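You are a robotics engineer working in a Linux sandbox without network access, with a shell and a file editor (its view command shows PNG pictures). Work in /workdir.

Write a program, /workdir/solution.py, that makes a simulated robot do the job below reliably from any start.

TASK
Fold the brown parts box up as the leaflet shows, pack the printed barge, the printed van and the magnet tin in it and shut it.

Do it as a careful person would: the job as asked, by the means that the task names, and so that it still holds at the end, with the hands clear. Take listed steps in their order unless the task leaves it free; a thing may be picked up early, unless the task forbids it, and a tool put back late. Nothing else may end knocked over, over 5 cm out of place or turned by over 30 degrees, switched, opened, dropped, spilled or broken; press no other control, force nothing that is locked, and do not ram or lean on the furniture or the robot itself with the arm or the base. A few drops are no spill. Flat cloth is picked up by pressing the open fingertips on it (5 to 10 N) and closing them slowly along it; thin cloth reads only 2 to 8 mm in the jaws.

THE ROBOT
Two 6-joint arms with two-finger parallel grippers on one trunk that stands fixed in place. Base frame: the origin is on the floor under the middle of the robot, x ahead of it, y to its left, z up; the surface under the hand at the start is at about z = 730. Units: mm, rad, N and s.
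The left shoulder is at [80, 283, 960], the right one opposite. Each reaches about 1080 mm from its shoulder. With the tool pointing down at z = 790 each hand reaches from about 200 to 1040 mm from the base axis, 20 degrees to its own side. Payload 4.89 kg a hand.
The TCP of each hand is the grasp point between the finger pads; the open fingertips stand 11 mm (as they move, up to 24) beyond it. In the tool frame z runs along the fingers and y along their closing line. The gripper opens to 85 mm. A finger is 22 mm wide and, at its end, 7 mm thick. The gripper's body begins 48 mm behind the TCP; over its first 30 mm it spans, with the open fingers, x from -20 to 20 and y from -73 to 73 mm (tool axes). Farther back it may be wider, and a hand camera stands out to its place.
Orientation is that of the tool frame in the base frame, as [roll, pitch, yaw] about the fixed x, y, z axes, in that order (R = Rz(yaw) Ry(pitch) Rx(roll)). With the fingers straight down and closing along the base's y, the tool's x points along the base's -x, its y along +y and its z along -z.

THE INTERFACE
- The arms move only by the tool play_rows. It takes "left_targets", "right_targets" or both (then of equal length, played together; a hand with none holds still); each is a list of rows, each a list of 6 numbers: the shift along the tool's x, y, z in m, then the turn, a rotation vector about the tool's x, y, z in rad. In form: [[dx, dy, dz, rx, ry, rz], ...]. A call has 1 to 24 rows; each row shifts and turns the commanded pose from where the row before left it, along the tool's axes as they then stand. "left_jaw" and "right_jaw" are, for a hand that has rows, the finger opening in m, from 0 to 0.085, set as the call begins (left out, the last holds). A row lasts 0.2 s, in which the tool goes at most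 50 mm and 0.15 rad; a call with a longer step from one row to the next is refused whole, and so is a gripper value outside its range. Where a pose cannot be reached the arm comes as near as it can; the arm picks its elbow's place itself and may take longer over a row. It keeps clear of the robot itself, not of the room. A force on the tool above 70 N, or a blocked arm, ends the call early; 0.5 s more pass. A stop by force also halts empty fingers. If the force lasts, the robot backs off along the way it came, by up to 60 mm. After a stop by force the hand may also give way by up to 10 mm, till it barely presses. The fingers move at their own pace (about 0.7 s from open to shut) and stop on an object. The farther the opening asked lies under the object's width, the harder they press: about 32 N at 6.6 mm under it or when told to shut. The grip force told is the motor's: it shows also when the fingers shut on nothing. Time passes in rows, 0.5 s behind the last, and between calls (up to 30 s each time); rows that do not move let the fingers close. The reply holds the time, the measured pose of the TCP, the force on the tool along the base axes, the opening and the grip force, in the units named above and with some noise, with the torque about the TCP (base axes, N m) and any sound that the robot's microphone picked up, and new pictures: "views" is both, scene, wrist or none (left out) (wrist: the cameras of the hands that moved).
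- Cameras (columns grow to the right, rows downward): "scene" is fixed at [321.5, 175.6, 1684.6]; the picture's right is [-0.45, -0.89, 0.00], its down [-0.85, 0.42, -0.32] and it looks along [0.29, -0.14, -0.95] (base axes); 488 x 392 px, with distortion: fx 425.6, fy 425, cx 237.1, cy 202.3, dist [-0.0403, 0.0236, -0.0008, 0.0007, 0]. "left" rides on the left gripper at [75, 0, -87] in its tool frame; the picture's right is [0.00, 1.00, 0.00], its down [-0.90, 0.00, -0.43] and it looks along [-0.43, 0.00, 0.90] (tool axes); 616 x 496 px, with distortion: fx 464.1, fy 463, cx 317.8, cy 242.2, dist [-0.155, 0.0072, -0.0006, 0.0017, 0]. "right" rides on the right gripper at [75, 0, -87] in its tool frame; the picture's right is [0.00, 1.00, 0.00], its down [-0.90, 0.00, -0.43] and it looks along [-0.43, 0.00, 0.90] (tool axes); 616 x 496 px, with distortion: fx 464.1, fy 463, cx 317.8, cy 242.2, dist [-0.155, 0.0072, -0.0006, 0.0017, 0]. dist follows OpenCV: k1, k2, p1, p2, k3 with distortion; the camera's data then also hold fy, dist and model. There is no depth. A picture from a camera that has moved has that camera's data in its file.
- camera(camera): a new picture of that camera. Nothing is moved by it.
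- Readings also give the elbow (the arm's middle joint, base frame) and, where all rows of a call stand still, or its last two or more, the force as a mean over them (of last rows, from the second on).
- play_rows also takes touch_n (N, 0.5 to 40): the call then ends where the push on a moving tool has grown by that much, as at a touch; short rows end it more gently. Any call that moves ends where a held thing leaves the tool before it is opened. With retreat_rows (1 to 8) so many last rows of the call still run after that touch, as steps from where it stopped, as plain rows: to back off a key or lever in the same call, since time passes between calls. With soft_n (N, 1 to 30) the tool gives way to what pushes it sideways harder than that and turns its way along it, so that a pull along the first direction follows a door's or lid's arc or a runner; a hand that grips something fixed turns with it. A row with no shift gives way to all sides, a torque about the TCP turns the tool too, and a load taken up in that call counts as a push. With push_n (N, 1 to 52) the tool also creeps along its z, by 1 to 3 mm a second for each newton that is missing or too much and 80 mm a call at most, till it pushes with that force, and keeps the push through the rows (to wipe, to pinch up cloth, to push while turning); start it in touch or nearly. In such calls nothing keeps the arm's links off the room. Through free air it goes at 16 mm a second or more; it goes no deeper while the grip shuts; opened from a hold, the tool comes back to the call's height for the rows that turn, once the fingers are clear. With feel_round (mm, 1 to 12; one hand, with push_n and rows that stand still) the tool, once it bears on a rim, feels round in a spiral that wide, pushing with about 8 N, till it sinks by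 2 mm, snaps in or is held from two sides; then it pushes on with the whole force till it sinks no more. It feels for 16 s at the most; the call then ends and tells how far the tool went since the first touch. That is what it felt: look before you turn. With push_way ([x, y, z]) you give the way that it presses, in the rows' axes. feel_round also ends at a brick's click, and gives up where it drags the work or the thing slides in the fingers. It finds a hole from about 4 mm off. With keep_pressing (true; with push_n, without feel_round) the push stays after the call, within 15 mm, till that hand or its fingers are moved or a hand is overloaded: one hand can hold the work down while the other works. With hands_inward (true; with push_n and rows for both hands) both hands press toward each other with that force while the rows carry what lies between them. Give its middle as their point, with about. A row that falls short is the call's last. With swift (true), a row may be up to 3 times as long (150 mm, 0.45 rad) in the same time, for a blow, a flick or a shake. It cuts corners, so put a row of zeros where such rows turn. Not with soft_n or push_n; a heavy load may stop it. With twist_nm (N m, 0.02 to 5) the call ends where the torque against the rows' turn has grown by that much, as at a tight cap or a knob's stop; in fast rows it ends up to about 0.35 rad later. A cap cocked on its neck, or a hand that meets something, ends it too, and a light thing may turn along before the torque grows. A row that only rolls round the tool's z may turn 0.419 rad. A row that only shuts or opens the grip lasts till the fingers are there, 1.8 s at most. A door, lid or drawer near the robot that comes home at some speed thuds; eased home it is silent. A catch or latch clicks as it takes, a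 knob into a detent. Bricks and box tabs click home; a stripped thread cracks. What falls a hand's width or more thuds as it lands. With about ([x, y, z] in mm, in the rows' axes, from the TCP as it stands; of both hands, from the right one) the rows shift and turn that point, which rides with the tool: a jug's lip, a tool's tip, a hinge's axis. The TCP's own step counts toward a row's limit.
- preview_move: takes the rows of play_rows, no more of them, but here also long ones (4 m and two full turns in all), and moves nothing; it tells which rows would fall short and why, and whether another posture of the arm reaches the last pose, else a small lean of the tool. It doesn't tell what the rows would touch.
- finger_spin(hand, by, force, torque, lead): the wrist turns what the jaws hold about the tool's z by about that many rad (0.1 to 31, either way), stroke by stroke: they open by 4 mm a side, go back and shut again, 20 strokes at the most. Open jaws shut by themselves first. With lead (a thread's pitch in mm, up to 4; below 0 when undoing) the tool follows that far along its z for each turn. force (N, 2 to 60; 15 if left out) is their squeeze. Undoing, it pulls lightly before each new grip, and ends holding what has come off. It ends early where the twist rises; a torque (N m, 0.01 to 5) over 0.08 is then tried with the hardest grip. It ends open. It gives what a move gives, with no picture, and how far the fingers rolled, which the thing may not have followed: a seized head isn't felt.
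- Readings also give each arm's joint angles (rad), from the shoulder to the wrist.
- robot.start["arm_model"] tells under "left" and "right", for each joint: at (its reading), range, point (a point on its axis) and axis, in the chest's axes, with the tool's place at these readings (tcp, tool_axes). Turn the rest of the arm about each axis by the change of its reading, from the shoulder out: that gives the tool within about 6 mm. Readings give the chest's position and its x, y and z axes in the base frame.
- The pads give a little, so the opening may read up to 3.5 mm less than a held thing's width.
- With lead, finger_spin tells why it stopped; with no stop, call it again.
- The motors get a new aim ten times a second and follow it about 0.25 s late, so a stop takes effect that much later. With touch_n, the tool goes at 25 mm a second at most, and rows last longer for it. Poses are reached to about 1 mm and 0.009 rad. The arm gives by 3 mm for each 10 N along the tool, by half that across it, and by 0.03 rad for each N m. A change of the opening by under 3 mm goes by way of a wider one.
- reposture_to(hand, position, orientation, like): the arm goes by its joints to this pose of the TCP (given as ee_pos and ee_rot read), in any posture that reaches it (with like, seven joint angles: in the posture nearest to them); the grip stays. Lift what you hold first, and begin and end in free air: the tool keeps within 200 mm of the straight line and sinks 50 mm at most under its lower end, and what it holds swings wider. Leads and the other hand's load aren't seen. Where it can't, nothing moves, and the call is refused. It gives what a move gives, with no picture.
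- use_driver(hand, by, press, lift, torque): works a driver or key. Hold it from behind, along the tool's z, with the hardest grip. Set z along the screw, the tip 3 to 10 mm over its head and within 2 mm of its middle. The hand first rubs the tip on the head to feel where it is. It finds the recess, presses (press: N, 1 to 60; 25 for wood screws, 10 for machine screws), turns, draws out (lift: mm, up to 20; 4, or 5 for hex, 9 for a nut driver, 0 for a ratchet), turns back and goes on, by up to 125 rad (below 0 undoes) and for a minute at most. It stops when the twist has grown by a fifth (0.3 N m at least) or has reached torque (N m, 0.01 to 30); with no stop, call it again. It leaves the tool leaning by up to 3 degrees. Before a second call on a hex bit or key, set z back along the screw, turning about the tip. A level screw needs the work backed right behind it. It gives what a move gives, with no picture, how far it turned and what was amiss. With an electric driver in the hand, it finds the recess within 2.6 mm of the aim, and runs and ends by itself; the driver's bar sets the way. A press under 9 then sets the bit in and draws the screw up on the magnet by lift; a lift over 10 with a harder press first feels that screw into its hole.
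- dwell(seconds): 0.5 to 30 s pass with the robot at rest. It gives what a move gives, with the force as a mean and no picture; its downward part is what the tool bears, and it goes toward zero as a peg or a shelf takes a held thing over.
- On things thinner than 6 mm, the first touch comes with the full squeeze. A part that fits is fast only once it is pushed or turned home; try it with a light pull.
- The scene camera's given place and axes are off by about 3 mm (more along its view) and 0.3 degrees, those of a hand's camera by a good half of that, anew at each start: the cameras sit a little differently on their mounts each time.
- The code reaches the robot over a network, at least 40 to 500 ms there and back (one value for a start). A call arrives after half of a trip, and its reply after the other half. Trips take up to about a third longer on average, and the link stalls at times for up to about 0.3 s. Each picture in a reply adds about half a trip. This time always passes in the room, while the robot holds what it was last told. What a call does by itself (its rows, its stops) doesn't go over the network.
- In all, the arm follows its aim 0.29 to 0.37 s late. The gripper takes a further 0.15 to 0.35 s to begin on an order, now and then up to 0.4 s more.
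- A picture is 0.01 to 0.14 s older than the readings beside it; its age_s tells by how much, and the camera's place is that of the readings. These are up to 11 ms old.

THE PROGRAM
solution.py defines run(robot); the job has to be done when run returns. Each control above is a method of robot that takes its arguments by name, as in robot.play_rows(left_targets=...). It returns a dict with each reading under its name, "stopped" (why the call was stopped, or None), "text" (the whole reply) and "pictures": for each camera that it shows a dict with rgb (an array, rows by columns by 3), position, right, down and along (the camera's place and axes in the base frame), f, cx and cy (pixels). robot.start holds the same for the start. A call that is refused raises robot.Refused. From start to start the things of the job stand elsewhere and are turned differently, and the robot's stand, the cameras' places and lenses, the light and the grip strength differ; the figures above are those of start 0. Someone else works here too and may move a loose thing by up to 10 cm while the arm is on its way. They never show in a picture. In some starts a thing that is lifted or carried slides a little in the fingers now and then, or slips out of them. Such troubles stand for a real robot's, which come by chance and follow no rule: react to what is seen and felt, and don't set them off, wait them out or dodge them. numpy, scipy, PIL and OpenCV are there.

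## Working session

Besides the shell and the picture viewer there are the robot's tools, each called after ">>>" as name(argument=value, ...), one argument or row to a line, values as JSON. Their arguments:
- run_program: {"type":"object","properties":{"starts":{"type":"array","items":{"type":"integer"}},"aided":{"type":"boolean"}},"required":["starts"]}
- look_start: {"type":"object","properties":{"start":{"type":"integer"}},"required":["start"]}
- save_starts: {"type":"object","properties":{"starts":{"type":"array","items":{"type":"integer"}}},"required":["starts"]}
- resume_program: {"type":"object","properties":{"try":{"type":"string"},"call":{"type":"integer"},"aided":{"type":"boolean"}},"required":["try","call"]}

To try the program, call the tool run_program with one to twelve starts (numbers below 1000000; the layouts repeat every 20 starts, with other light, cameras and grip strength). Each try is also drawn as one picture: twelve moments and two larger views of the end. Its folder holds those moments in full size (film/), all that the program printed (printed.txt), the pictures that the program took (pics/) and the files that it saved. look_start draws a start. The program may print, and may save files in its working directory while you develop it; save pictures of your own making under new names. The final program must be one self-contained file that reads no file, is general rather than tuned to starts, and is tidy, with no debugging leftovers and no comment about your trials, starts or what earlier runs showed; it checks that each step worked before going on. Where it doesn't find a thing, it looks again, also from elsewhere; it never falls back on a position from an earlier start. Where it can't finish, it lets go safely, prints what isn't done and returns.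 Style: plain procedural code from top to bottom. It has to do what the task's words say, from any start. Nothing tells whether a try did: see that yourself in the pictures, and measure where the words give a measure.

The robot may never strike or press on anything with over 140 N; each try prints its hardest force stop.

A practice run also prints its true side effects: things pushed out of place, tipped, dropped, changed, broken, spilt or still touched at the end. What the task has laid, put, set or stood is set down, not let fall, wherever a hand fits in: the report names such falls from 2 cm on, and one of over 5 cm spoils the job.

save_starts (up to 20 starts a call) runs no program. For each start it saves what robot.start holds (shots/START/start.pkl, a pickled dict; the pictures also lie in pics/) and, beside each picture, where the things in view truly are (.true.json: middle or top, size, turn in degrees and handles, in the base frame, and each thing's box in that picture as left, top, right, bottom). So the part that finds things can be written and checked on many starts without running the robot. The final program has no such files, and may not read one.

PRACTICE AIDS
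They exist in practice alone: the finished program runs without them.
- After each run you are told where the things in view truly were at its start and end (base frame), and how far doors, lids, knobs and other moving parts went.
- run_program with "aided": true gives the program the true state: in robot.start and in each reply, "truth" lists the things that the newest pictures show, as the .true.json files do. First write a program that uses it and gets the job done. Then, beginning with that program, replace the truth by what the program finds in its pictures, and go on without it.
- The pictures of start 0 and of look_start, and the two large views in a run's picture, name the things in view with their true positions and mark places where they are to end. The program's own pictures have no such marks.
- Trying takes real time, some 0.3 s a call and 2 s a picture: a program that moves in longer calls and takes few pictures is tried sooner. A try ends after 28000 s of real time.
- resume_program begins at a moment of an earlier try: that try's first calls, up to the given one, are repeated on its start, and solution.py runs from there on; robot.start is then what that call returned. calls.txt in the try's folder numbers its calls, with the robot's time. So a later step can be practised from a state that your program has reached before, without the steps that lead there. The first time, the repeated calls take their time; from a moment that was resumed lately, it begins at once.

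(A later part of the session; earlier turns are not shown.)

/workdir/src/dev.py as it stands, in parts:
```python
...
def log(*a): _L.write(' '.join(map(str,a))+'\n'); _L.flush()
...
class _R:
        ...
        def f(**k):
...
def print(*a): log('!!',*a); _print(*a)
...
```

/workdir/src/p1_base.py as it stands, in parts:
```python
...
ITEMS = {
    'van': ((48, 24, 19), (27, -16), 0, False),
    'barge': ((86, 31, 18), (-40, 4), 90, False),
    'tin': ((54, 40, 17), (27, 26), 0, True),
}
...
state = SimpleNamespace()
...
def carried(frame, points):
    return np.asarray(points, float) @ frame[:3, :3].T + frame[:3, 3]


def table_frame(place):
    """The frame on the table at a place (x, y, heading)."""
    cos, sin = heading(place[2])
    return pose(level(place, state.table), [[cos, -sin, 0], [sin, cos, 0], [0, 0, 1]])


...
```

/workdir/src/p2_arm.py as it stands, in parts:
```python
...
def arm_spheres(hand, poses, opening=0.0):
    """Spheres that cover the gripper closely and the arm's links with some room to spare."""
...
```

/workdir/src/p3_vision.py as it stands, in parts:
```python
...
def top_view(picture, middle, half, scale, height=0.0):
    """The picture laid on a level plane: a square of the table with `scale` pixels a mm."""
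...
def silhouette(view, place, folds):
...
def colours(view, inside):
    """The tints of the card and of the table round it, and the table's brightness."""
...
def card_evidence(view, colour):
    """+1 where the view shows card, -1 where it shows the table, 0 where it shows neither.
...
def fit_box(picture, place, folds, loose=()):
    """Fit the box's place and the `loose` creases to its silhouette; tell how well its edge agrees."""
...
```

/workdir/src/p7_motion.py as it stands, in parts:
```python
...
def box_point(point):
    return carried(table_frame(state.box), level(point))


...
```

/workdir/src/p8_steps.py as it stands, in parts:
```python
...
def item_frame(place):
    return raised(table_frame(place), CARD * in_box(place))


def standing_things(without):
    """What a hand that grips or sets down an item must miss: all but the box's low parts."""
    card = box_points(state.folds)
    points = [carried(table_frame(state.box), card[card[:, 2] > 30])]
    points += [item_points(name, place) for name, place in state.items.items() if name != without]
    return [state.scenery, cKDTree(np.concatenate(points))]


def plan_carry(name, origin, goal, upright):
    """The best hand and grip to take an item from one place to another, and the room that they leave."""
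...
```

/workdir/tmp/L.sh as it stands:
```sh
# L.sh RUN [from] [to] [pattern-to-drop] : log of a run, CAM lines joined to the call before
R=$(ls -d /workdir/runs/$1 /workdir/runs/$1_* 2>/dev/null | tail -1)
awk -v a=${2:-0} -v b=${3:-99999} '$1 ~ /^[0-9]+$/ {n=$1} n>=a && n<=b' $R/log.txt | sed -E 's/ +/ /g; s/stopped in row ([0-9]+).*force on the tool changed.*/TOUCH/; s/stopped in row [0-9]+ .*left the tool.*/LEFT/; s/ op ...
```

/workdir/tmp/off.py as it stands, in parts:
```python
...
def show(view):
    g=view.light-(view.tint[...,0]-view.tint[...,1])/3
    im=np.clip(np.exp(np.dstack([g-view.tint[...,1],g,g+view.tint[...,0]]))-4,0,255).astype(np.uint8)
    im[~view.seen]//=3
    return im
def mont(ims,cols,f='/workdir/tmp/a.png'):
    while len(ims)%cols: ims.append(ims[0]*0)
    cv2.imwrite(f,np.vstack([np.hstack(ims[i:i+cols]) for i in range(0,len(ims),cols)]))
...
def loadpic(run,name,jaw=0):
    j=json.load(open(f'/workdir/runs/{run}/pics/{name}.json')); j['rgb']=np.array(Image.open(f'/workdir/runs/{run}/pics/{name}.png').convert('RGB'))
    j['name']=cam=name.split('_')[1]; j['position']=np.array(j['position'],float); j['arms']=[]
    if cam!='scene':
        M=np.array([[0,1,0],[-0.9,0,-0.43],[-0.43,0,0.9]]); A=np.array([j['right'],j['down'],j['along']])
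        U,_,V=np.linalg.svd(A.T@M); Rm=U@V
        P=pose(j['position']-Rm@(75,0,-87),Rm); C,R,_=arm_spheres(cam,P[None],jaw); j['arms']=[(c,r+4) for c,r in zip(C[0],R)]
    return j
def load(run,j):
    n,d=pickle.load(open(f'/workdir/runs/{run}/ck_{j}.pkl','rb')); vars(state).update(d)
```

```bash
cd /workdir && cat > tmp/t1.py <<'E'
exec(open('/workdir/tmp/off.py').read())
NOM={'right side': 90, 'right front ear': 90, 'right back ear': 90, 'left side': 90, 'left front ear': 90, 'left back ear': 90, 'front wall': 90, 'wall top': 85, 'inner wall': 95, 'right wing': 96, 'left wing': 96, 'flap': 50, 'lid': 26, 'back wall': 47}
for run in ('038_start14','038_start7','038_start3','038_start16'):
  for nom in (0,1):
    load(run,'j7')
    if nom: state.folds=dict(NOM)
    out=[]
    for name in ITEMS:
        _, middle, angle, _ = ITEMS[name]
        g=np.array([*box_point(middle)[:2], state.box[2] + angle])
        c=plan_carry(name,g,g,True)
        P=item_frame(g)@c.grip
        C,R,_=arm_spheres(c.hand,P[None],c.width+8)
        tree=standing_things(name)[1]
        d,i=tree.query(C[0]); k=np.argmin(d-R)
        inv=np.linalg.inv(table_frame(state.box))
        out.append('%s %.1f k%d s%s p%s'%(name,c.room,k,carried(inv,C[0][k]),carried(inv,tree.data[i[k]])))
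    print(run,nom,*out,sep='\n   ')
E
python3 tmp/t1.py; DROP='(l|r)be=[0-9-]+ ?' sh tmp/L.sh 038_start3 329 380
```

```text
038_start14
   0
   van -12.1 k10 s[ 27.  -37.   38.7] p[ 26.8 -42.2  35.7]
   barge -10.0 k7 s[-71.5   4.   58.1] p[-76.3   6.5  46.2]
   tin -7.3 k11 s[68.9 26.  54.7] p[80.6 19.5 46.5]
038_start14
   1
   van -6.3 k11 s[ 27.  -44.4  58.7] p[ 26.2 -54.7  45.6]
   barge -8.4 k7 s[-71.5   4.   58.1] p[-80.    6.5  46.5]
   tin -7.8 k11 s[68.9 26.  54.7] p[80.  32.5 46.5]
038_start7
   0
   van -12.4 k10 s[ 27.  -37.   38.7] p[ 27.4 -42.2  36.7]
   barge -7.6 k6 s[-64.5   4.   38.1] p[-55.7   5.2  32.7]
   tin -6.8 k11 s[68.9 26.  54.7] p[81.4 19.5 46.5]
038_start7
   1
   van -6.3 k11 s[ 27.  -44.4  58.7] p[ 26.2 -54.7  45.6]
   barge -8.4 k7 s[-71.6   4.   58.1] p[-80.    6.5  46.5]
   tin -7.8 k11 s[68.9 26.  54.7] p[80.  19.5 46.5]
038_start3
   0
   van -6.3 k7 s[ 27.  -44.4  58.7] p[ 26.2 -54.7  45.6]
   barge -8.4 k11 s[-71.6   4.   58.1] p[-80.    6.5  46.5]
   tin -9.6 k11 s[68.9 26.  54.7] p[77.1 19.5 46.3]
038_start3
   1
   van -6.3 k7 s[ 27.  -44.4  58.7] p[ 26.2 -54.7  45.6]
   barge -8.4 k11 s[-71.6   4.   58.1] p[-80.    6.5  46.5]
   tin -7.8 k11 s[68.9 26.  54.7] p[80.  19.5 46.5]
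038_start16
   0
   van -5.9 k11 s[ 27.  -44.4  58.7] p[ 26.2 -55.5  45.7]
   barge -9.8 k7 s[-71.5   4.   58.1] p[-76.9   6.5  46.3]
   tin -7.6 k11 s[68.9 26.  54.7] p[80.2 32.5 46.5]
038_start16
   1
   van -6.3 k11 s[ 27.  -44.4  58.7] p[ 26.2 -54.7  45.6]
   barge -8.4 k7 s[-71.5   4.   58.1] p[-80.    6.5  46.5]
   tin -7.8 k11 s[68.9 26.  54.7] p[80.  32.5 46.5]
 | fw=89 iw=86 lfe=90 llw=96 ls=90 l=25 lf=50 rfe=90 rlw=95 wt=93
 fit 0.68 [593.1 200.1 158. ] {'bw': 60, 'l': 13} 0.8s
 fit 0.63 [592.3 198.9 158.4] {'bw': 59, 'l': 15} 0.5s
 fit 0.54 [560.6 97.3 338.3] {'bw': 28, 'l': 31} 0.5s
 SEE left True err [-2.9 -4.9] -1.0
 ITEMS ['van', 'barge', 'tin']
== CHECKPOINT j7 call 329
330 glide l [ 511.6 -287.5 321.4] F[ 0. -0.9 0.6] op85.5 
331 glide r [-277.8 131.1 138.5] F[ 0.7 -0.3 0.2] op85.0 | bw=48 iw=86 lfe=90 llw=96 ls=90 l=25 lf=50 rlw=95 wt=93
 ITEMS ['van'] van (array([-0.8, -1.6]), 1)
333 glide r [-277.8 131.4 87.3] F[ 0. -1.1 0. ] op46.1 
334 pick r [-280.4 129.7 28. ] F[ 0.1 0.5 -0.3] op46.1 
335 pick r [-280.3 129.5 28. ] F[-0.9 -0. 0.7] op24.2 
336 glide r [-281.3 131. 93.7] F[ 0. -0.6 -0.5] op24.2 
337 glide r [ 26.3 -18.2 95.8] F[-0.8 -0.1 0.3] op24.2 
338 glide r [ 26.3 -18.2 95.8] F[0. 0.2 0.2] op24.2 
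339 set_down r [ 27.4 -16. 30.8] F[-0.3 -0.7 0.3] op24.2 TOUCH
340 set_down r [ 27.5 -15.9 30.8] F[ 0.5 -0.1 0.1] op32.6 
341 glide r [ 27.2 -16.4 111.2] F[ 0.2 -0.5 0. ] op32.6 
342 glide r [ 9.9 669.6 307.5] F[-0. 0.9 -0.3] op32.6 
343 glide r [ 8.4 739.2 316.7] F[-0.1 -0.2 0.6] op32.6 
344 glide l [-29.5 -11.7 266.8] F[-0.5 0.4 0.3] op85.5 | fw=89 iw=86 lfe=90 llw=96 ls=90 l=25 lf=50 rfe=90 rlw=95 wt=93
 fit 0.68 [593.4 200.1 158. ] {} 0.2s
 fit 0.68 [593.6 200.4 158.4] {} 0.3s
 fit 0.15 [566.3 111.9 332.1] {} 0.3s
 SEE left True err [-2.4 -4.6] -0.6
 ITEMS ['van', 'barge', 'tin'] van (array([-0.1, -0.6]), 0)
 ITEMS ['van'] van (array([-0.4, -1.6]), 0)
== CHECKPOINT j8 call 345
346 glide l [245.8 122.1 138.3] F[0.5 0.2 0.1] op85.5 | bw=48 fw=89 iw=86 llw=96 l=25 lf=50 rfe=90 rlw=95 rs=92 wt=93
 ITEMS ['barge'] barge (array([-0.8, -2.6]), 0)
348 glide l [243.3 120.4 86.9] F[ 0.4 -0.8 0.8] op53.2 
349 pick l [243.1 119.2 28.3] F[ 0.1 -0.1 0.2] op53.2 
350 pick l [243.1 119.2 28.4] F[-1.1 -0.5 0.5] op30.8 
351 glide l [243.3 119.1 94.7] F[ 0.7 0.2 -0.1] op30.8 
352 glide l [-41.5 3.4 220.5] F[-0.2 0.7 -0.6] op30.8 
353 glide l [-39.5 2.3 96.3] F[-0.1 0.4 0.4] op30.8 
354 set_down l [-40.9 5.1 31.3] F[-1.3 -1. 1. ] op30.8 TOUCH
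355 set_down l [-40.8 5. 31.3] F[-0. -0.5 -0.4] op40.7 
356 glide l [-40.7 5.2 110.5] F[-0.4 0.3 0.2] op40.7 
357 glide l [-30.4 -11.1 269.5] F[-0.3 -0.1 0.5] op85.4 
358 glide l [-30.3 -11. 269.5] F[-0.4 0.2 0.3] op85.4 | fw=89 iw=86 lfe=90 llw=96 ls=90 l=25 lf=50 rfe=90 rlw=95 wt=93
 fit 0.69 [592.5 200.2 158.9] {} 0.2s
 fit 0.68 [593.3 200.6 158.4] {} 0.2s
 fit 0.32 [560.9 97. 337.9] {} 0.2s
 SEE left True err [-3.5 -4.8] -0.1
 ITEMS ['van', 'barge', 'tin'] van (array([-1.2, -0.8]), 0)
 ITEMS ['barge']
!! pack: the barge is not in its place
360 glide l [ 503.6 -299.5 317.8] F[-0.7 0.2 0.7] op85.4 | 
 fit 0.51 [592.5 198.7 157.9] {} 0.1s
 fit 0.50 [592.5 199.7 158. ] {} 0.1s
 fit 0.26 [578.8 143.3 346.3] {} 0.2s
 SEE scene True err [-3.5 -6.3] -1.1
362 glide l [-30.8 27.2 269. ] F[-0. -0.8 -0.3] op85.4 | bw=48 fw=89 iw=86 llw=96 ls=90 l=25 lf=50 rlw=95 wt=93
 fit 0.59 [592.4 199.6 158.4] {} 0.3s
 fit 0.60 [592.7 199.6 158.5] {} 0.4s
 fit 0.28 [569.5 115.1 336.3] {} 0.4s
 SEE left False err [-3.5 -6.3] -1.1
364 glide l [ 510.3 -290.2 319.8] F[0.4 0.4 0.5] op85.4 
365 glide r [-24.6 87.3 348.2] F[-0.1 -0.1 0.4] op85.1 
366 glide r [-26.1 58.3 349. ] F[-0.1 -0.5 0.1] op85.1 | bw=48 iw=86 llw=96 ls=90 l=25 lf=50 rlw=95 rs=92 wt=93
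 fit 0.65 [592.7 200.9 157.6] {} 0.2s
 fit 0.66 [592.4 200. 158.4] {} 0.2s
 fit 0.40 [567.6 127. 338.6] {} 0.3s
 SEE right True err [-3.6 -5. ] -0.6
 ITEMS ['van', 'barge', 'tin'] van (array([-1.3, 0.7]), 0)
 ITEMS ['van', 'barge', 'tin'] van (array([0.4, 0. ]), 3) tin (array([ 1.4, -2. ]), 0)
368 glide r [ 15.9 737.3 321.6] F[ 0.6 1.4 -0.4] op85.1 
369 glide r [ 15.6 737.1 321.7] F[ 0.1 -0.4 -0.1] op85.1 
370 glide l [-69.2 -11. 352.3] F[-0.1 -0.9 -0.1] op85.4 | bw=48 fw=89 iw=86 llw=96 ls=90 l=25 lf=50 rlw=95 wt=93
 ITEMS ['barge']
372 glide l [-236.9 79.4 347.1] F[-0.3 -1.1 -0.3] op85.4 
373 glide l [-236.7 79.3 347.1] F[-0. 0.3 -0.1] op85.4 | bw=48 fw=89 iw=86 llw=96 ls=90 l=25 lf=50 rlw=95 wt=93
 ITEMS ['barge']
375 glide l [-28.6 -10.3 350. ] F[-0.7 -0.3 -0.4] op85.4 
376 glide l [-28.6 -10.2 350. ] F[-1.5 0.3 0.3] op85.4 | bw=48 fw=89 iw=86 llw=96 ls=90 l=25 lf=50 rlw=95 wt=93
 ITEMS ['barge']
378 glide l [ 506.4 -293.2 317.6] F[ 0.4 -0.7 -0.6] op85.4 
379 glide r [-119.5 225.9 351. ] F[-0.2 -0.4 0. ] op85.1 | bw=48 llw=96 ls=90 l=25 lf=50 rlw=95 rs=92 wt=93
 ITEMS ['barge']
```

```bash
cd /workdir && ls runs/038_start3/pics | sed -n '1,400p' | grep png | tr '\n' ' ' | cut -c1-1500; cat runs/038_start3/pics/$(ls runs/038_start3/pics | grep json | head -1); cat tmp/mo.py
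```

```text
000_left.png 000_right.png 000_scene.png 007_scene.png 009_left.png 014_left.png 020_right.png 023_scene.png 035_left.png 049_left.png 062_left.png 074_left.png 092_left.png 105_left.png 109_left.png 118_left.png 120_left.png 132_left.png 139_right.png 157_right.png 169_right.png 173_right.png 181_left.png 190_left.png 202_left.png 204_left.png 207_left.png 209_left.png 216_left.png 232_left.png 245_left.png 260_left.png 267_left.png 291_left.png 297_right.png 320_left.png 326_right.png 343_left.png 351_right.png 355_right.png 357_right.png 364_right.png 368_right.png 373_right.png 379_left.png 382_right.png 396_left.png 398_left.png 411_left.png 413_scene.png 415_left.png 419_right.png 423_left.png 426_left.png 430_left.png 433_right.png 436_left.png 438_left.png 441_left.png 443_left.png 445_left.png 447_scene.png 449_left.png 451_left.png 453_left.png 456_left.png 460_right.png 463_left.png 465_left.png 469_left.png 471_left.png 473_left.png 
{"position": [627.6, 390.2, 1119.7], "right": [-0.0015, 1.0, -0.0019], "down": [0.9029, 0.0022, 0.4298], "along": [0.4298, -0.001, -0.9029], "f": 464.1, "cx": 317.8, "cy": 242.2, "fy": 463.0, "dist": [-0.155, 0.0072, -0.0006, 0.0017, 0], "model": "radial", "age_s": 0.122}import sys,glob,cv2,numpy as np
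# mo.py run cam from to cols scale
run=sorted(glob.glob(f'runs/{sys.argv[1]}*'))[-1]; cam=sys.argv[2]
f=[x for x in sorted(glob.glob(f'{run}/pics/*{cam}.png')) if '/000_' not in x]
a=int(sys.argv[3]); b=int(sys.argv[4]); f=f[a:(b if b else None)]; cols=int(sys.argv[5]); sc=float(sys.argv[6])
ims=[]
for x in f:
    i=cv2.resize(cv2.imread(x),(int(616*sc),int(496*sc)),interpolation=cv2.INTER_AREA); cv2.putText(i,x.split('/')[-1][:-4],(4,16),0,0.5,(0,0,255),1); ims.append(i)
while len(ims)%cols: ims.append(ims[0]*0)
cv2.imwrite('tmp/a.png',np.vstack([np.hstack(ims[i:i+cols]) for i in range(0,len(ims),cols)]))
```

```bash
cd /workdir && python3 - <<'E'
import cv2,numpy as np
a=[cv2.imread(f'runs/038_start3/pics/{n}.png') for n in ('396_left','411_left')]
cv2.imwrite('tmp/a.png',np.hstack(a))
E
head -5 runs/038_start3/calls.txt; tail -3 runs/038_start3/calls.txt; tail -3 runs/038_start3/log.txt | cut -c1-100
```

```text
1 1.6 s play_rows
2 5.7 s play_rows
3 8.0 s play_rows
4 12.1 s play_rows
5 12.3 s camera
417 1338.5 s camera
418 1343.0 s play_rows
419 1343.2 s camera
    raise Trouble(f'the {" and the ".join(missing)} cannot be found')
<run_path>.Trouble: the barge cannot be found
```

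View /workdir/tmp/a.png

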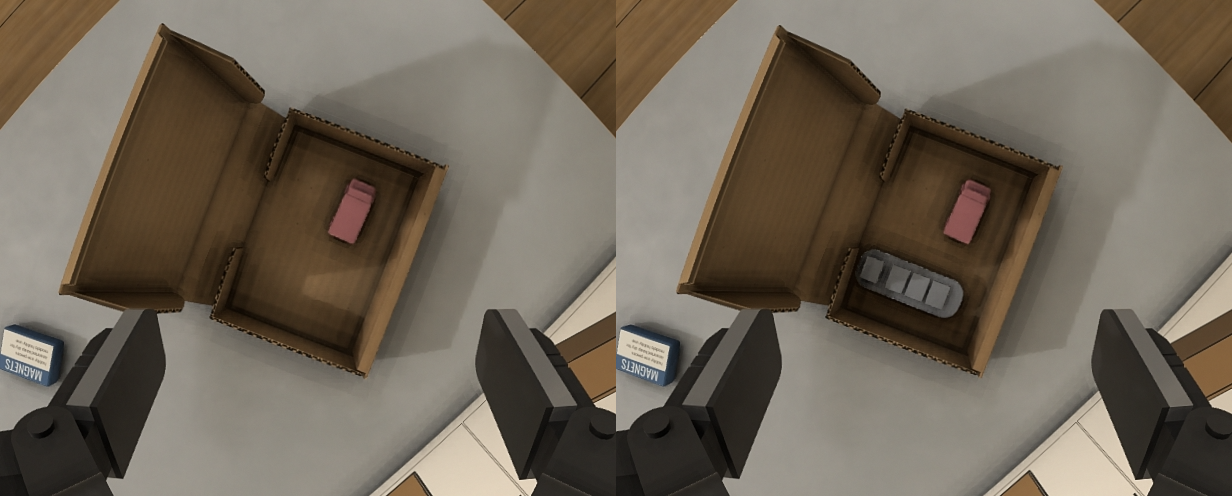

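```bash
cd /workdir && cat > tmp/t2.py <<'E'
import glob,re,pickle
exec(open('/workdir/tmp/off.py').read())
for run in sorted(glob.glob('runs/038_*'))+['runs/036_start2']:
    L=open(run+'/log.txt').read().split('\n'); last='';see=''
    print(run)
    for l in L:
        if ' CAM ' in l and '=' in l: last=' '.join(w for w in l.split() if '=' in w)
        if 'SEE' in l: see=l[l.find('err'):]
        m=re.search(r'CHECKPOINT (j\d+)',l)
        if m and m.group(1) in('j2','j3','j7'):
            load(run[5:],m.group(1))
            print('  ',m.group(1),last,see,'\n         est',' '.join(f"{''.join(w[0] for w in k.split())}={v:.0f}" for k,v in sorted(state.folds.items())))
E
python3 tmp/t2.py
```

```text
runs/038_start14
   j2 lbe=88 lfe=87 ls=92 rbe=86 rfe=85 rs=92 err [-0.1  1.6] -0.1 
         est lbe=60 lfe=105 ls=94 rbe=75 rfe=105 rs=92
   j3 fw=89 iw=96 lbe=87 lfe=90 ls=91 rbe=86 rfe=90 rs=91 wt=83 err [0.4 3.4] -0.1 
         est fw=90 iw=95 lbe=60 lfe=105 ls=95 rbe=75 rfe=105 rs=89 wt=85
   j7 bw=47 iw=96 lbe=88 llw=96 ls=91 l=26 lf=51 rbe=87 rlw=95 rs=91 wt=83 err [-0.4  2.6] -0.6 
         est bw=33 f=50 fw=90 iw=95 lbe=60 lfe=105 ls=95 lw=112 l=31 rbe=75 rfe=105 rs=89 rw=97 wt=85
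runs/038_start15
   j2 lbe=89 lfe=89 ls=89 rbe=85 rfe=86 rs=92 err [-0.7 -0.9] 0.4 
         est lbe=105 lfe=60 ls=91 rbe=105 rfe=75 rs=94
runs/038_start16
   j2 lbe=92 lfe=90 ls=88 rbe=88 rfe=86 rs=90 err [-0.7 -1.5] 0.1 
         est lbe=90 lfe=90 ls=89 rbe=105 rfe=90 rs=93
   j3 fw=90 iw=100 lbe=91 lfe=90 ls=90 rbe=88 rfe=90 rs=90 wt=79 err [-2.7  0.2] -0.1 
         est fw=89 iw=95 lbe=90 lfe=90 ls=94 rbe=105 rfe=90 rs=90 wt=85
   j7 bw=47 iw=101 lbe=91 llw=97 ls=90 l=28 lf=53 rbe=88 rlw=97 rs=90 wt=78 err [-1.8  0.4] 0.2 
         est bw=46 f=50 fw=89 iw=95 lbe=90 lfe=90 ls=94 lw=112 l=31 rbe=105 rfe=90 rs=90 rw=98 wt=85
runs/038_start18
runs/038_start19
runs/038_start20
runs/038_start3
   j2 lbe=87 lfe=90 ls=88 rbe=89 rfe=88 rs=92 err [-1.  -1.8] 0.7 
         est lbe=90 lfe=90 ls=90 rbe=105 rfe=90 rs=92
   j3 fw=89 iw=86 lbe=87 lfe=90 ls=90 rbe=89 rfe=90 rs=92 wt=93 err [-1.3 -0. ] -0.0 
         est fw=90 iw=95 lbe=90 lfe=90 ls=90 rbe=105 rfe=90 rs=94 wt=85
   j7 fw=89 iw=86 lbe=87 lfe=90 llw=96 ls=90 l=25 lf=50 rfe=90 rlw=95 wt=93 err [-2.9 -4.9] -1.0 
         est bw=60 f=50 fw=90 iw=95 lbe=90 lfe=90 ls=90 lw=97 l=13 rbe=105 rfe=90 rs=94 rw=112 wt=85
runs/038_start4
   j2 lbe=88 lfe=87 ls=92 rbe=87 rfe=86 rs=92 err [-0.6  1.3] 0.3 
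         est lbe=105 lfe=105 ls=94 rbe=105 rfe=105 rs=94
runs/038_start7
   j2 lbe=87 lfe=89 ls=92 rbe=87 rfe=88 rs=92 err [1.1 1.2] 0.3 
         est lbe=105 lfe=60 ls=92 rbe=90 rfe=105 rs=94
   j3 fw=89 iw=86 lbe=87 lfe=90 ls=92 rbe=87 rfe=90 rs=92 wt=93 err [-0.5  5. ] -0.4 
         est fw=89 iw=95 lbe=105 lfe=60 ls=128 rbe=90 rfe=105 rs=88 wt=85
   j7 bw=47 iw=87 lbe=88 llw=97 ls=92 l=25 lf=51 rbe=88 rlw=97 rs=92 wt=92 err [-1.2  6.5] -1.1 
         est bw=44 f=50 fw=89 iw=95 lbe=105 lfe=60 ls=128 lw=112 l=31 rbe=90 rfe=105 rs=88 rw=98 wt=85
runs/038_start9
runs/036_start2
   j2 lbe=90 lfe=90 ls=78 rbe=86 rfe=86 rs=80 err [0.2 0.8] 0.4 
         est lbe=90 lfe=90 ls=79 rbe=90 rfe=90 rs=82
   j3 fw=89 iw=96 lbe=89 lfe=90 ls=89 rbe=86 rfe=90 rs=89 wt=82 err [1.1 2.6] -0.0 
         est fw=89 iw=95 lbe=90 lfe=90 ls=91 rbe=90 rfe=90 rs=89 wt=85
   j7 bw=48 fw=89 iw=97 lbe=89 llw=96 ls=89 l=27 lf=51 rbe=86 rlw=96 wt=82 err [1.1 2.3] -0.3 
         est bw=45 f=50 fw=89 iw=95 lbe=90 lfe=90 ls=91 lw=97 l=31 rbe=90 rfe=90 rs=89 rw=97 wt=85
```

```bash
cd /workdir && for s in 20 18 19 9; do echo == $s; grep -B6 "!!" runs/038_start$s/log.txt | grep "fit\|SEE\|!!\|CAM" | cut -c1-150 | head -12; done; python3 - <<'E'
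import glob
for s in (20,18,19,9):
    L=open(f'/workdir/runs/038_start{s}/log.txt').read().split('\n')
    cams=[l for l in L if ' CAM ' in l]; pics=[p for p in sorted(glob.glob(f'/workdir/runs/038_start{s}/pics/*.png')) if '/000_' not in p]
    print(s,len(cams),len(pics),[(c.split()[0],p[-13:]) for c,p in zip(cams,pics) if 'inspect' in c][:3])
E
```

```text
== 20
73 CAM left look_from<look_down<inspect rbe=87 rfe=89 rs=90
   fit 0.89 [588.7  85.3 351.4] {'rs': 93, 'rfe': 0, 'rbe': 90} 0.9s
   SEE left True  err [0.7 0.3] -0.6
!! fold_side: the right side did not stay up with its ears in
106 CAM left look_from<look_down<inspect rbe=92 rfe=92 rs=90
   fit 0.88 [589.8  84.3 351.5] {'rs': 94, 'rfe': 0, 'rbe': 90} 0.9s
   SEE left True  err [ 1.8 -0.7] -0.5
!! fold_side: the right side did not stay up with its ears in
139 CAM left look_from<look_down<inspect rbe=95 rfe=96 rs=90
   fit 0.88 [589.9  84.2 351.6] {'rs': 93, 'rfe': 15, 'rbe': 105} 0.9s
   SEE left True  err [ 0.9 -0.8] -0.4
!! fold_side: the right side did not stay up with its ears in
== 18
102 CAM left look_from<look_down<inspect lbe=85 lfe=88 ls=92 rbe=88 rfe=88 rs=92
   fit 0.91 [602.6  46.2 127.1] {'ls': 94, 'lfe': 0, 'lbe': 105} 0.8s
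   SEE left True  err [-0.4 -0.8] 0.1
!! fold_side: the left side did not stay up with its ears in
135 CAM left look_from<look_down<inspect lbe=90 lfe=92 ls=92 rbe=88 rfe=88 rs=92
   fit 0.91 [604.2  46.5 127.3] {'ls': 94, 'lfe': 0, 'lbe': 105} 1.1s
   SEE left True  err [ 0.2 -0.5] 0.3
!! fold_side: the left side did not stay up with its ears in
168 CAM left look_from<look_down<inspect lbe=93 lfe=93 ls=92 rbe=88 rfe=88 rs=92
   fit 0.90 [605.3  47.4 127.4] {'ls': 93, 'lfe': 0, 'lbe': 105} 1.0s
   SEE left True  err [0.3 0.4] 0.4
!! fold_side: the left side did not stay up with its ears in
== 19
90 CAM left look_from<look_down<inspect rbe=87 rfe=85 rs=92
   fit 0.92 [669.2  29.4  52.3] {'rs': 92, 'rfe': 0, 'rbe': 105} 0.7s
   SEE left True  err [ 1.2 -0.6] 0.3
!! fold_side: the right side did not stay up with its ears in
124 CAM left look_from<look_down<inspect rbe=90 rfe=90 rs=92
   fit 0.93 [668.8  28.7  51.8] {'rs': 91, 'rfe': 0, 'rbe': 105} 0.8s
   SEE left True  err [-0.2 -1.3] -0.2
!! fold_side: the right side did not stay up with its ears in
200 CAM left look_from<look_down<inspect lbe=87 lfe=88 ls=92 rbe=92 rfe=93 rs=92
   fit 0.90 [672.7  29.9  51.7] {'ls': 94, 'lfe': 15, 'lbe': 105} 1.3s
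   SEE left True  err [ 0.7 -1.1] -0.3
!! fold_side: the left side did not stay up with its ears in
== 9
163 CAM left look_from<look_down<inspect lbe=87 lfe=86 ls=92 rbe=90 rfe=88 rs=91
   fit 0.81 [643.   71.5 124.5] {'ls': 94, 'lfe': 0, 'lbe': 105} 1.0s
   SEE left True  err [ 0.  -0.5] -0.5
!! fold_side: the left side did not stay up with its ears in
196 CAM left look_from<look_down<inspect lbe=90 lfe=89 ls=92 rbe=90 rfe=88 rs=91
   fit 0.81 [643.4  72.1 124.8] {'ls': 94, 'lfe': 15, 'lbe': 105} 1.3s
   SEE left True  err [-0.6  0.1] -0.2
!! fold_side: the left side did not stay up with its ears in
229 CAM left look_from<look_down<inspect lbe=94 lfe=93 ls=92 rbe=90 rfe=87 rs=91
   fit 0.82 [645.   71.5 124.4] {'ls': 94, 'lfe': 15, 'lbe': 105} 2.0s
   SEE left True  err [0.  0.5] 0.4
!! fold_side: the left side did not stay up with its ears in
20 26 26 [('30', '/042_left.png'), ('73', '/098_left.png'), ('77', '/102_left.png')]
18 29 29 [('59', '/081_left.png'), ('102', '/133_left.png'), ('106', '/137_left.png')]
19 46 46 [('37', '/052_left.png'), ('46', '/065_left.png'), ('90', '/119_left.png')]
9 36 36 [('27', '/038_left.png'), ('36', '/051_left.png'), ('45', '/063_left.png')]
```

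```bash
cd /workdir && cat >> tmp/off.py <<'E'

import re
AB={'rs':'right side','ls':'left side','rfe':'right front ear','rbe':'right back ear','lfe':'left front ear','lbe':'left back ear','fw':'front wall','wt':'wall top','iw':'inner wall','bw':'back wall','l':'lid','lf':'flap','rlw':'right wing','llw':'left wing'}
def shots(run):
    """every picture of a run in which the box was fitted, with truth"""
    L=open(f'/workdir/runs/{run}/log.txt').read().split('\n')
    pics=[p.split('/')[-1][:-4] for p in sorted(glob.glob(f'/workdir/runs/{run}/pics/*.png')) if '/000_' not in p]
    out=[];k=-1;T={};job=0;fits=[];jaw={}
    for l in L:
        m=re.match(r'\d+ \d+s \S+ (l|r) .*op([\d.]+)',l)
        if m: jaw[m.group(1)]=float(m.group(2))
        if 'CHECKPOINT' in l: job+=1
        if ' CAM ' in l:
            k+=1; fits=[]; who=l.split()[3] if len(l.split())>3 else ''; call=int(l.split()[0])
            T.update({AB[w.split('=')[0]]:float(w.split('=')[1]) for w in l.split() if '=' in w})
        if l.startswith('   fit'):
            fits.append((float(l.split()[1]),np.array(l[l.find('[')+1:l.find(']')].split(),float)))
        if l.startswith('   SEE') and 'True' in l and 'err' in l and job>0:
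            e=np.r_[np.array(l[l.find('[')+1:l.find(']')].split(),float),float(l.split()[-1])]
            p=max(fits,key=lambda f:f[0])[1]
            cam=pics[k].split('_')[1]
            out.append(SimpleNamespace(run=run,pic=pics[k],call=call,job=job,who=who,folds=dict(T),true=p-e,err=e,agree=max(f[0] for f in fits),jaw=jaw.get(cam[0],0),cam=cam))
    return out
def picture_of(s):
    load(s.run,'j0'); p=loadpic(s.run,s.pic,s.jaw)
    p['position']=p['position']+state.mounts[p['name']]@[p['right'],p['down']]
    return p
def overlay(p,place,folds,half=270):
    view=top_view(p,carried(table_frame(place),(0,50,0)),half,1.0); S=silhouette(view,place,folds); col=colours(view,S)
    ev=card_evidence(view,col); im=show(view); e=np.dstack([np.uint8(127+120*ev)]*3)
    cs,_=cv2.findContours(np.uint8(S),cv2.RETR_LIST,cv2.CHAIN_APPROX_NONE)
    cv2.drawContours(e,cs,-1,(0,0,255),1)
    return im,e
E
cat > tmp/t3.py <<'E'
exec(open('/workdir/tmp/off.py').read())
ims=[]
for run,call in (('038_start20',73),('038_start18',102),('038_start3',329)):
    s=[s for s in shots(run) if s.call==call][0]; p=picture_of(s); print(s.folds,s.true)
    ims+=overlay(p,s.true,s.folds,240)
mont(ims[::2]+ims[1::2],3)
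E
python3 tmp/t3.py
```

```text
{'right back ear': 87.0, 'right front ear': 89.0, 'right side': 90.0} [588.  85. 352.]
{'right back ear': 88.0, 'right front ear': 88.0, 'right side': 92.0, 'left back ear': 85.0, 'left front ear': 88.0, 'left side': 92.0} [603.  47. 127.]
{'right back ear': 90.0, 'right front ear': 90.0, 'right side': 92.0, 'left back ear': 87.0, 'left front ear': 90.0, 'left side': 90.0, 'front wall': 89.0, 'inner wall': 86.0, 'wall top': 93.0, 'right wing': 95.0, 'left wing': 96.0, 'flap': 50.0, 'lid': 25.0, 'back wall': 90.0} [596. 205. 159.]
```

View /workdir/tmp/a.png

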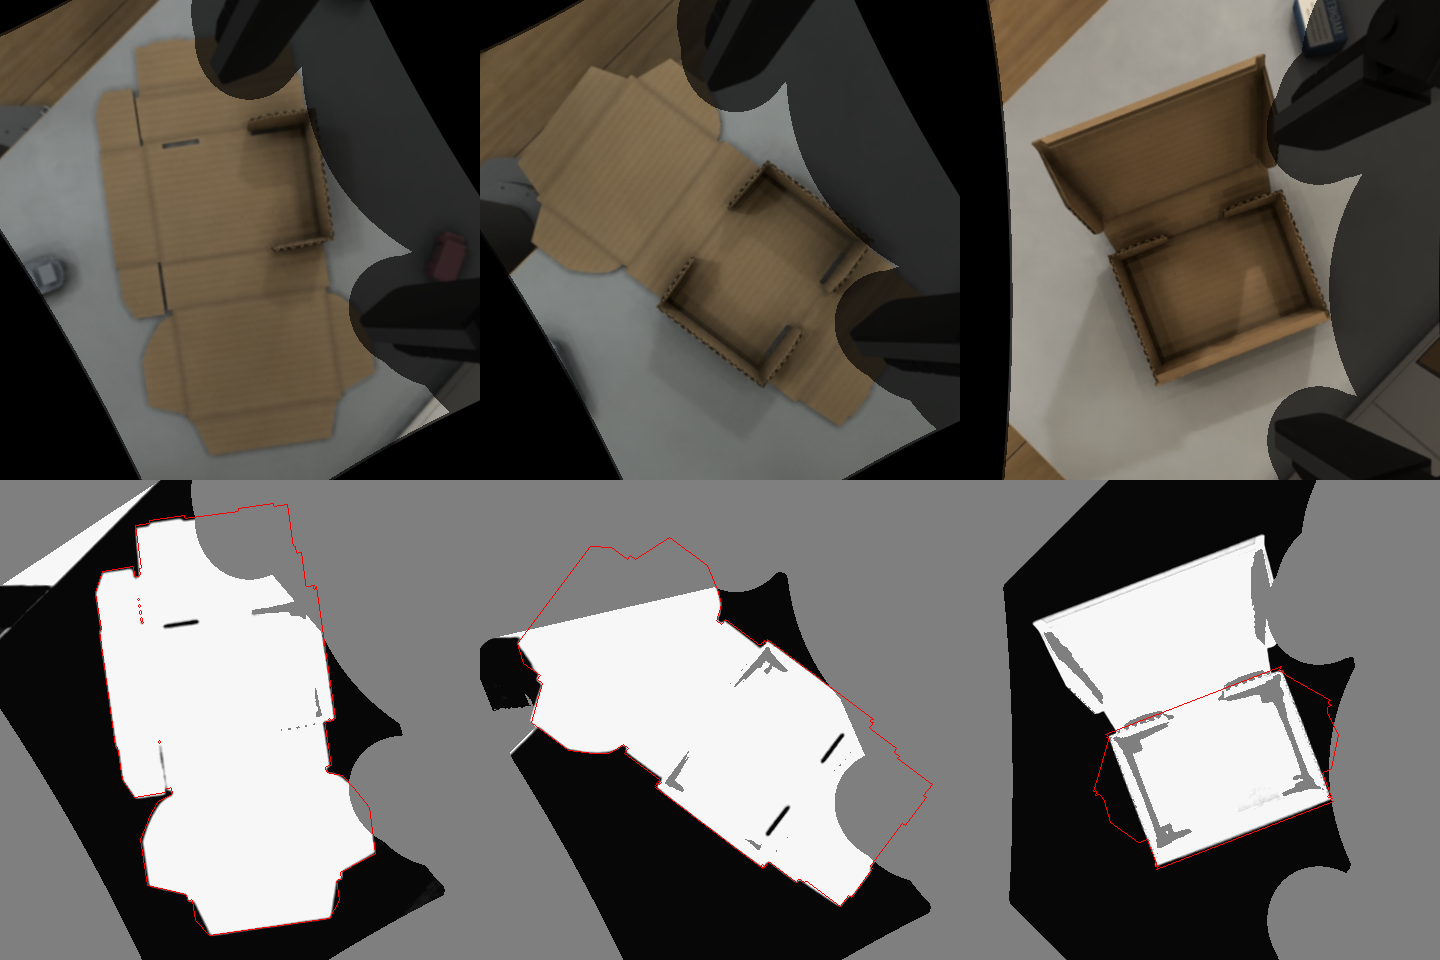

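```bash
cd /workdir && cat > tmp/t4.py <<'E'
exec(open('/workdir/tmp/off.py').read())
from multiprocessing import Pool
NOM={'right side': 91, 'right front ear': 89, 'right back ear': 88, 'left side': 91, 'left front ear': 89, 'left back ear': 88, 'front wall': 89, 'wall top': 86, 'inner wall': 93, 'right wing': 96, 'left wing': 96, 'flap': 51, 'lid': 26, 'back wall': 47}
K=list(NOM)
def nominal(s):
    j=s.job+(1 if 'inspect' in s.who and s.call in DONE[s.run] else 0)  # jobs finished (job 0 = survey)
    n={1:0,2:3,3:6,4:9,5:10,6:11,7:12}.get(j,14)
    f={k:NOM[k] for k in K[:n]}
    if n==12: f['flap']=28
    return j,f
DONE={}
runs=[r.split('/')[-1] for r in sorted(glob.glob('/workdir/runs/038_*'))]+['036_start2']
for r in runs: DONE[r]={int(l.split()[-1]) for l in open(f'/workdir/runs/{r}/log.txt') if 'CHECKPOINT' in l}
def work(s):
    p=picture_of(s); j,f=nominal(s)
    p['arms']=[(c,r-2) for c,r in p['arms'][5:13]]
    a=fit_box(p,s.true+(2,-2,0.7),f)
    b=fit_box(p,s.true+(2,-2,0.7),f,['lid']) if j>=8 else a
    R=table_frame(s.true)[:2,:2]
    return s,j,a.agreement,np.r_[(a.place-s.true)[:2]@R,(a.place-s.true)[2]],b.agreement,np.r_[(b.place-s.true)[:2]@R,(b.place-s.true)[2]],b.folds.get('lid'),np.r_[s.err[:2]@R,s.err[2]]
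if __name__=='__main__':
    S=[s for r in ('038_start3','038_start7','038_start14','038_start16','036_start2') for s in shots(r) if s.cam!='scene' and s.job<11 and s.job>=3]
    with Pool(4) as P:
        for s,j,a,e,b,e2,lid,e0 in P.map(work,S):
            print(s.run[4:],s.call,j,s.who.split('<')[-1][:7],'was %.2f'%s.agree,e0,'nom %.2f'%a,e,*(['%.2f'%b,e2,round(lid)] if j>=8 else []))
E
nproc; python3 tmp/t4.py | tr -s ' '
```

```text
2
start3 154 3 fold_fr was 0.95 [-0.4 1. 0.6] nom 0.96 [-1.1 0.5 1. ]
start3 192 4 inspect was 0.93 [ 1. 0.9 -0. ] nom 0.93 [-0.3 1. -0.1]
start3 204 4 inspect was 0.91 [0.8 0.8 0.3] nom 0.91 [-0.6 1.5 -0.4]
start3 217 4 inspect was 0.91 [0.5 1.3 0.8] nom 0.91 [-0.9 2. 0.2]
start3 224 4 fold_wi was 0.89 [0.2 0.9 0.3] nom 0.89 [0.2 0.3 0.7]
start3 246 5 inspect was 0.90 [ 1.1 1.1 -0.1] nom 0.92 [-0.2 1.6 -0.1]
start3 252 5 fold_wi was 0.91 [-1.6 1.4 -0.6] nom 0.83 [-2.1 1.7 -0.3]
start3 273 6 inspect was 0.89 [2.4 1.1 0.2] nom 0.93 [ 1.4 1.4 -0.2]
start3 279 6 lift_fl was 0.78 [1.2 2.5 0.2] nom 0.84 [-1.1 2. -0.4]
start3 295 7 inspect was 0.89 [ 1.7 0.9 -0.2] nom 0.91 [-0.2 0.8 -0.5]
start3 302 7 raise_b was 0.78 [ 0.9 2.5 -0.2] nom 0.83 [-1.6 -4.7 -0.8]
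start3 329 8 inspect was 0.68 [ 1. 5.6 -1. ] nom 0.91 [-0.5 1.3 0.3] 0.91 [-0.5 1.3 0.3] 26
start3 345 9 inspect was 0.68 [ 0.6 5.2 -0.6] nom 0.91 [-0.7 1.2 0.5] 0.91 [-0.7 1.2 0.5] 26
start3 359 9 inspect was 0.69 [ 1.5 5.7 -0.1] nom 0.91 [-0.8 1.4 -0.5] 0.91 [-0.8 1.4 -0.5] 26
start3 367 9 inspect was 0.66 [ 1.6 6. -0.6] nom 0.91 [-0.1 -0. -0.4] 0.91 [-0.1 -0. -0.4] 26
start3 396 9 inspect was 0.61 [ 1.7 6.5 -0.6] nom 0.91 [0.3 1.5 0.5] 0.91 [0.3 1.5 0.5] 26
start7 135 3 fold_fr was 0.96 [-0.9 0.8 0.2] nom 0.83 [-0.7 0.5 -0.1]
start7 178 4 inspect was 0.74 [-4.7 1.7 -0.4] nom 0.88 [-0.9 1.1 0.3]
start7 185 4 inspect was 0.80 [-4.8 1.4 -0.6] nom 0.87 [-0.2 0.8 0.3]
start7 192 4 inspect was 0.76 [-5. 0.8 -0.6] nom 0.85 [-0.4 0.7 0.7]
start7 199 4 fold_wi was 0.82 [-3.3 1.2 0.2] nom 0.83 [-1.9 1.4 0.6]
start7 219 5 inspect was 0.78 [-4.6 1.2 -0.6] nom 0.88 [-1.2 1. 0.4]
start7 225 5 fold_wi was 0.73 [-1.4 2.7 0.5] nom 0.73 [-1.2 3.2 -0.1]
start7 246 6 inspect was 0.77 [-4.5 2.6 -0.6] nom 0.84 [-1. 1.9 -0.2]
start7 252 6 lift_fl was 0.80 [-1.4 0.7 0.2] nom 0.66 [ 0. 0.9 -0.3]
start7 268 7 inspect was 0.78 [-4.9 1.4 -1.1] nom 0.87 [-1.5 1. 0.2]
start7 274 7 raise_b was 0.66 [-4.2 2.8 -1.1] nom 0.67 [-0.3 0.8 0.2]
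start7 302 8 inspect was 0.73 [-6.4 1.5 -1.1] nom 0.90 [0.1 1.5 0.4] 0.90 [0.1 1.5 0.4] 26
start7 306 8 inspect was 0.69 [-5. 1.6 -0.3] nom 0.87 [-0.2 1.3 0.1] 0.87 [-0.2 1.3 0.1] 26
start7 310 8 inspect was 0.71 [-5.5 2. -0.7] nom 0.89 [-0.6 2.2 0.2] 0.89 [-0.6 2.2 0.2] 26
start14 118 3 fold_fr was 0.95 [-1.3 1.3 -0.1] nom 0.84 [-0.1 1. -0.4]
start14 155 4 inspect was 0.92 [-3.2 1.3 -0.1] nom 0.94 [-0.9 1. 0.2]
start14 169 4 inspect was 0.91 [-2.5 0.2 -0.6] nom 0.92 [-0.7 0.2 -0.9]
start14 176 4 inspect was 0.90 [-2.6 0.8 -0.3] nom 0.91 [-0.4 1.4 0. ]
start14 183 4 inspect was 0.90 [-2.5 0.9 -0.5] nom 0.92 [-0.7 1.4 -0.4]
start14 190 4 inspect was 0.91 [-2.8 1.4 -0.8] nom 0.92 [-0.6 1.6 -0.7]
start14 197 4 fold_wi was 0.90 [-1.8 1.1 -0.3] nom 0.88 [-1. 2.4 -0.4]
start14 218 5 inspect was 0.93 [-3.9 0.3 -1.4] nom 0.92 [-1.9 0.7 -0.6]
start14 224 5 fold_wi was 0.90 [ 1.7 -0.6 -0.2] nom 0.91 [ 1.7 -1. -0.5]
start14 244 6 inspect was 0.88 [-3.4 -0. -1. ] nom 0.92 [-1.6 0.2 -0.9]
start14 250 6 lift_fl was 0.77 [-2. -0.8 -0.7] nom 0.88 [ 1.1 -2.2 -0.1]
start14 265 7 inspect was 0.87 [-3.8 0.9 -1.3] nom 0.91 [-0.4 1.3 -0.2]
start14 271 7 raise_b was 0.72 [-2.3 0.5 -1.3] nom 0.91 [ 0.3 -2.5 -0.5]
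start14 298 8 inspect was 0.93 [-2.5 1. -0.6] nom 0.93 [0.2 0.2 0.2] 0.93 [0.2 0.2 0.2] 26
start14 313 8 inspect was 0.81 [-2.2 0.6 -0.9] nom 0.90 [ 0.3 0. -0.1] 0.95 [-0.3 1. -0.2] 27
start14 317 8 inspect was 0.81 [-2.5 0.2 -0.3] nom 0.88 [-1.3 0.5 -0.9] 0.93 [-0.9 1. -0.8] 27
start16 129 3 fold_fr was 0.96 [ 0.9 -2.1 -0. ] nom 0.89 [ 0.4 -1.5 -0.4]
start16 174 4 inspect was 0.90 [-1.8 -2. -0.1] nom 0.92 [-0.4 -3.2 0.2]
start16 192 4 inspect was 0.92 [-1.1 -0.8 -0.1] nom 0.91 [ 1. -1.4 0.2]
start16 199 4 inspect was 0.90 [-0.7 -1.8 0.6] nom 0.88 [ 1. -2.2 0.9]
start16 206 4 fold_wi was 0.88 [-0.1 -0.7 0.4] nom 0.86 [ 1. -1.7 1.2]
start16 227 5 inspect was 0.91 [-1.2 -3. -0.6] nom 0.89 [ 0. -1.8 -0.1]
start16 233 5 fold_wi was 0.70 [-2.2 0.1 -0.9] nom 0.71 [-2.7 -0.6 -1.4]
start16 254 6 inspect was 0.89 [-1. -1.5 -0.4] nom 0.87 [ 0.5 -1. -0.4]
start16 260 6 lift_fl was 0.82 [-3.8 0.3 -0.6] nom 0.76 [-0.6 -1.1 0.3]
start16 275 7 inspect was 0.89 [-0.8 -1.2 -0.1] nom 0.89 [ 0.8 -2.2 0.3]
start16 282 7 raise_b was 0.81 [-3.1 -2.9 -0.1] nom 0.75 [-2.2 3.5 -0.4]
start16 308 8 inspect was 0.90 [-1.4 -1.2 0.2] nom 0.65 [ 0.8 -5.5 0.6] 0.94 [-0.1 -1.1 0.3] 30
start16 321 9 inspect was 0.90 [-1.5 -1.5 0.1] nom 0.67 [-0.1 -6. -0.1] 0.81 [ 0. -4.5 -0.4] 28
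start16 335 10 inspect was 0.91 [-1. -1.5 -0. ] nom 0.69 [ 0.5 -7.4 0.6] 0.69 [ 0.5 -7.4 0.6] 26
start16 347 11 inspect was 0.91 [-0.9 -1.2 -0.1] nom 0.67 [ 0.6 -5.8 0.5] 0.94 [ 0.3 -1. 0.2] 30
start2 136 3 fold_fr was 0.93 [-0.8 -0. 0.4] nom 0.52 [ 1.2 -0.1 -0.6]
start2 173 4 inspect was 0.96 [-2.5 1.3 -0. ] nom 0.95 [-1.8 0.6 0.6]
start2 180 4 inspect was 0.96 [-1.8 0.8 -0.5] nom 0.95 [-1.8 1. -0.4]
start2 187 4 fold_wi was 0.93 [-2.2 -0.9 -0.3] nom 0.93 [-2.4 -0.9 -0.4]
start2 207 5 inspect was 0.94 [-1.8 -0. 0. ] nom 0.94 [-1. 0.6 0.3]
start2 213 5 fold_wi was 0.68 [-0.6 0.2 0. ] nom 0.76 [-1.6 0.6 -0.4]
start2 234 6 inspect was 0.93 [-1.6 0.1 -0.1] nom 0.94 [-1. 0.3 0.3]
start2 240 6 lift_fl was 0.82 [-0.1 0.5 0.5] nom 0.77 [0.5 0.5 0.7]
start2 255 7 inspect was 0.94 [-2.3 0.3 0.1] nom 0.94 [-1.4 0.3 0.5]
start2 261 7 raise_b was 0.81 [-0.9 0.8 0.6] nom 0.80 [-0.8 2.1 0.7]
start2 280 8 inspect was 0.96 [-2.2 1.3 -0.3] nom 0.88 [-1.9 0.6 -0.4] 0.95 [-2.4 1. 0.1] 28
start2 293 9 inspect was 0.95 [-2. 0.6 -0.1] nom 0.85 [-1.5 -0.2 0.2] 0.91 [-1.7 2.8 -0.4] 30
start2 309 10 inspect was 0.95 [-2.3 0.6 -0.1] nom 0.85 [-1.7 -2.4 0.2] 0.85 [-1.7 -2.4 0.2] 26
start2 323 11 inspect was 0.95 [-2.3 0.6 0. ] nom 0.81 [-1.8 -0.2 0.2] 0.96 [-1.7 -0.2 -0.1] 28
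```

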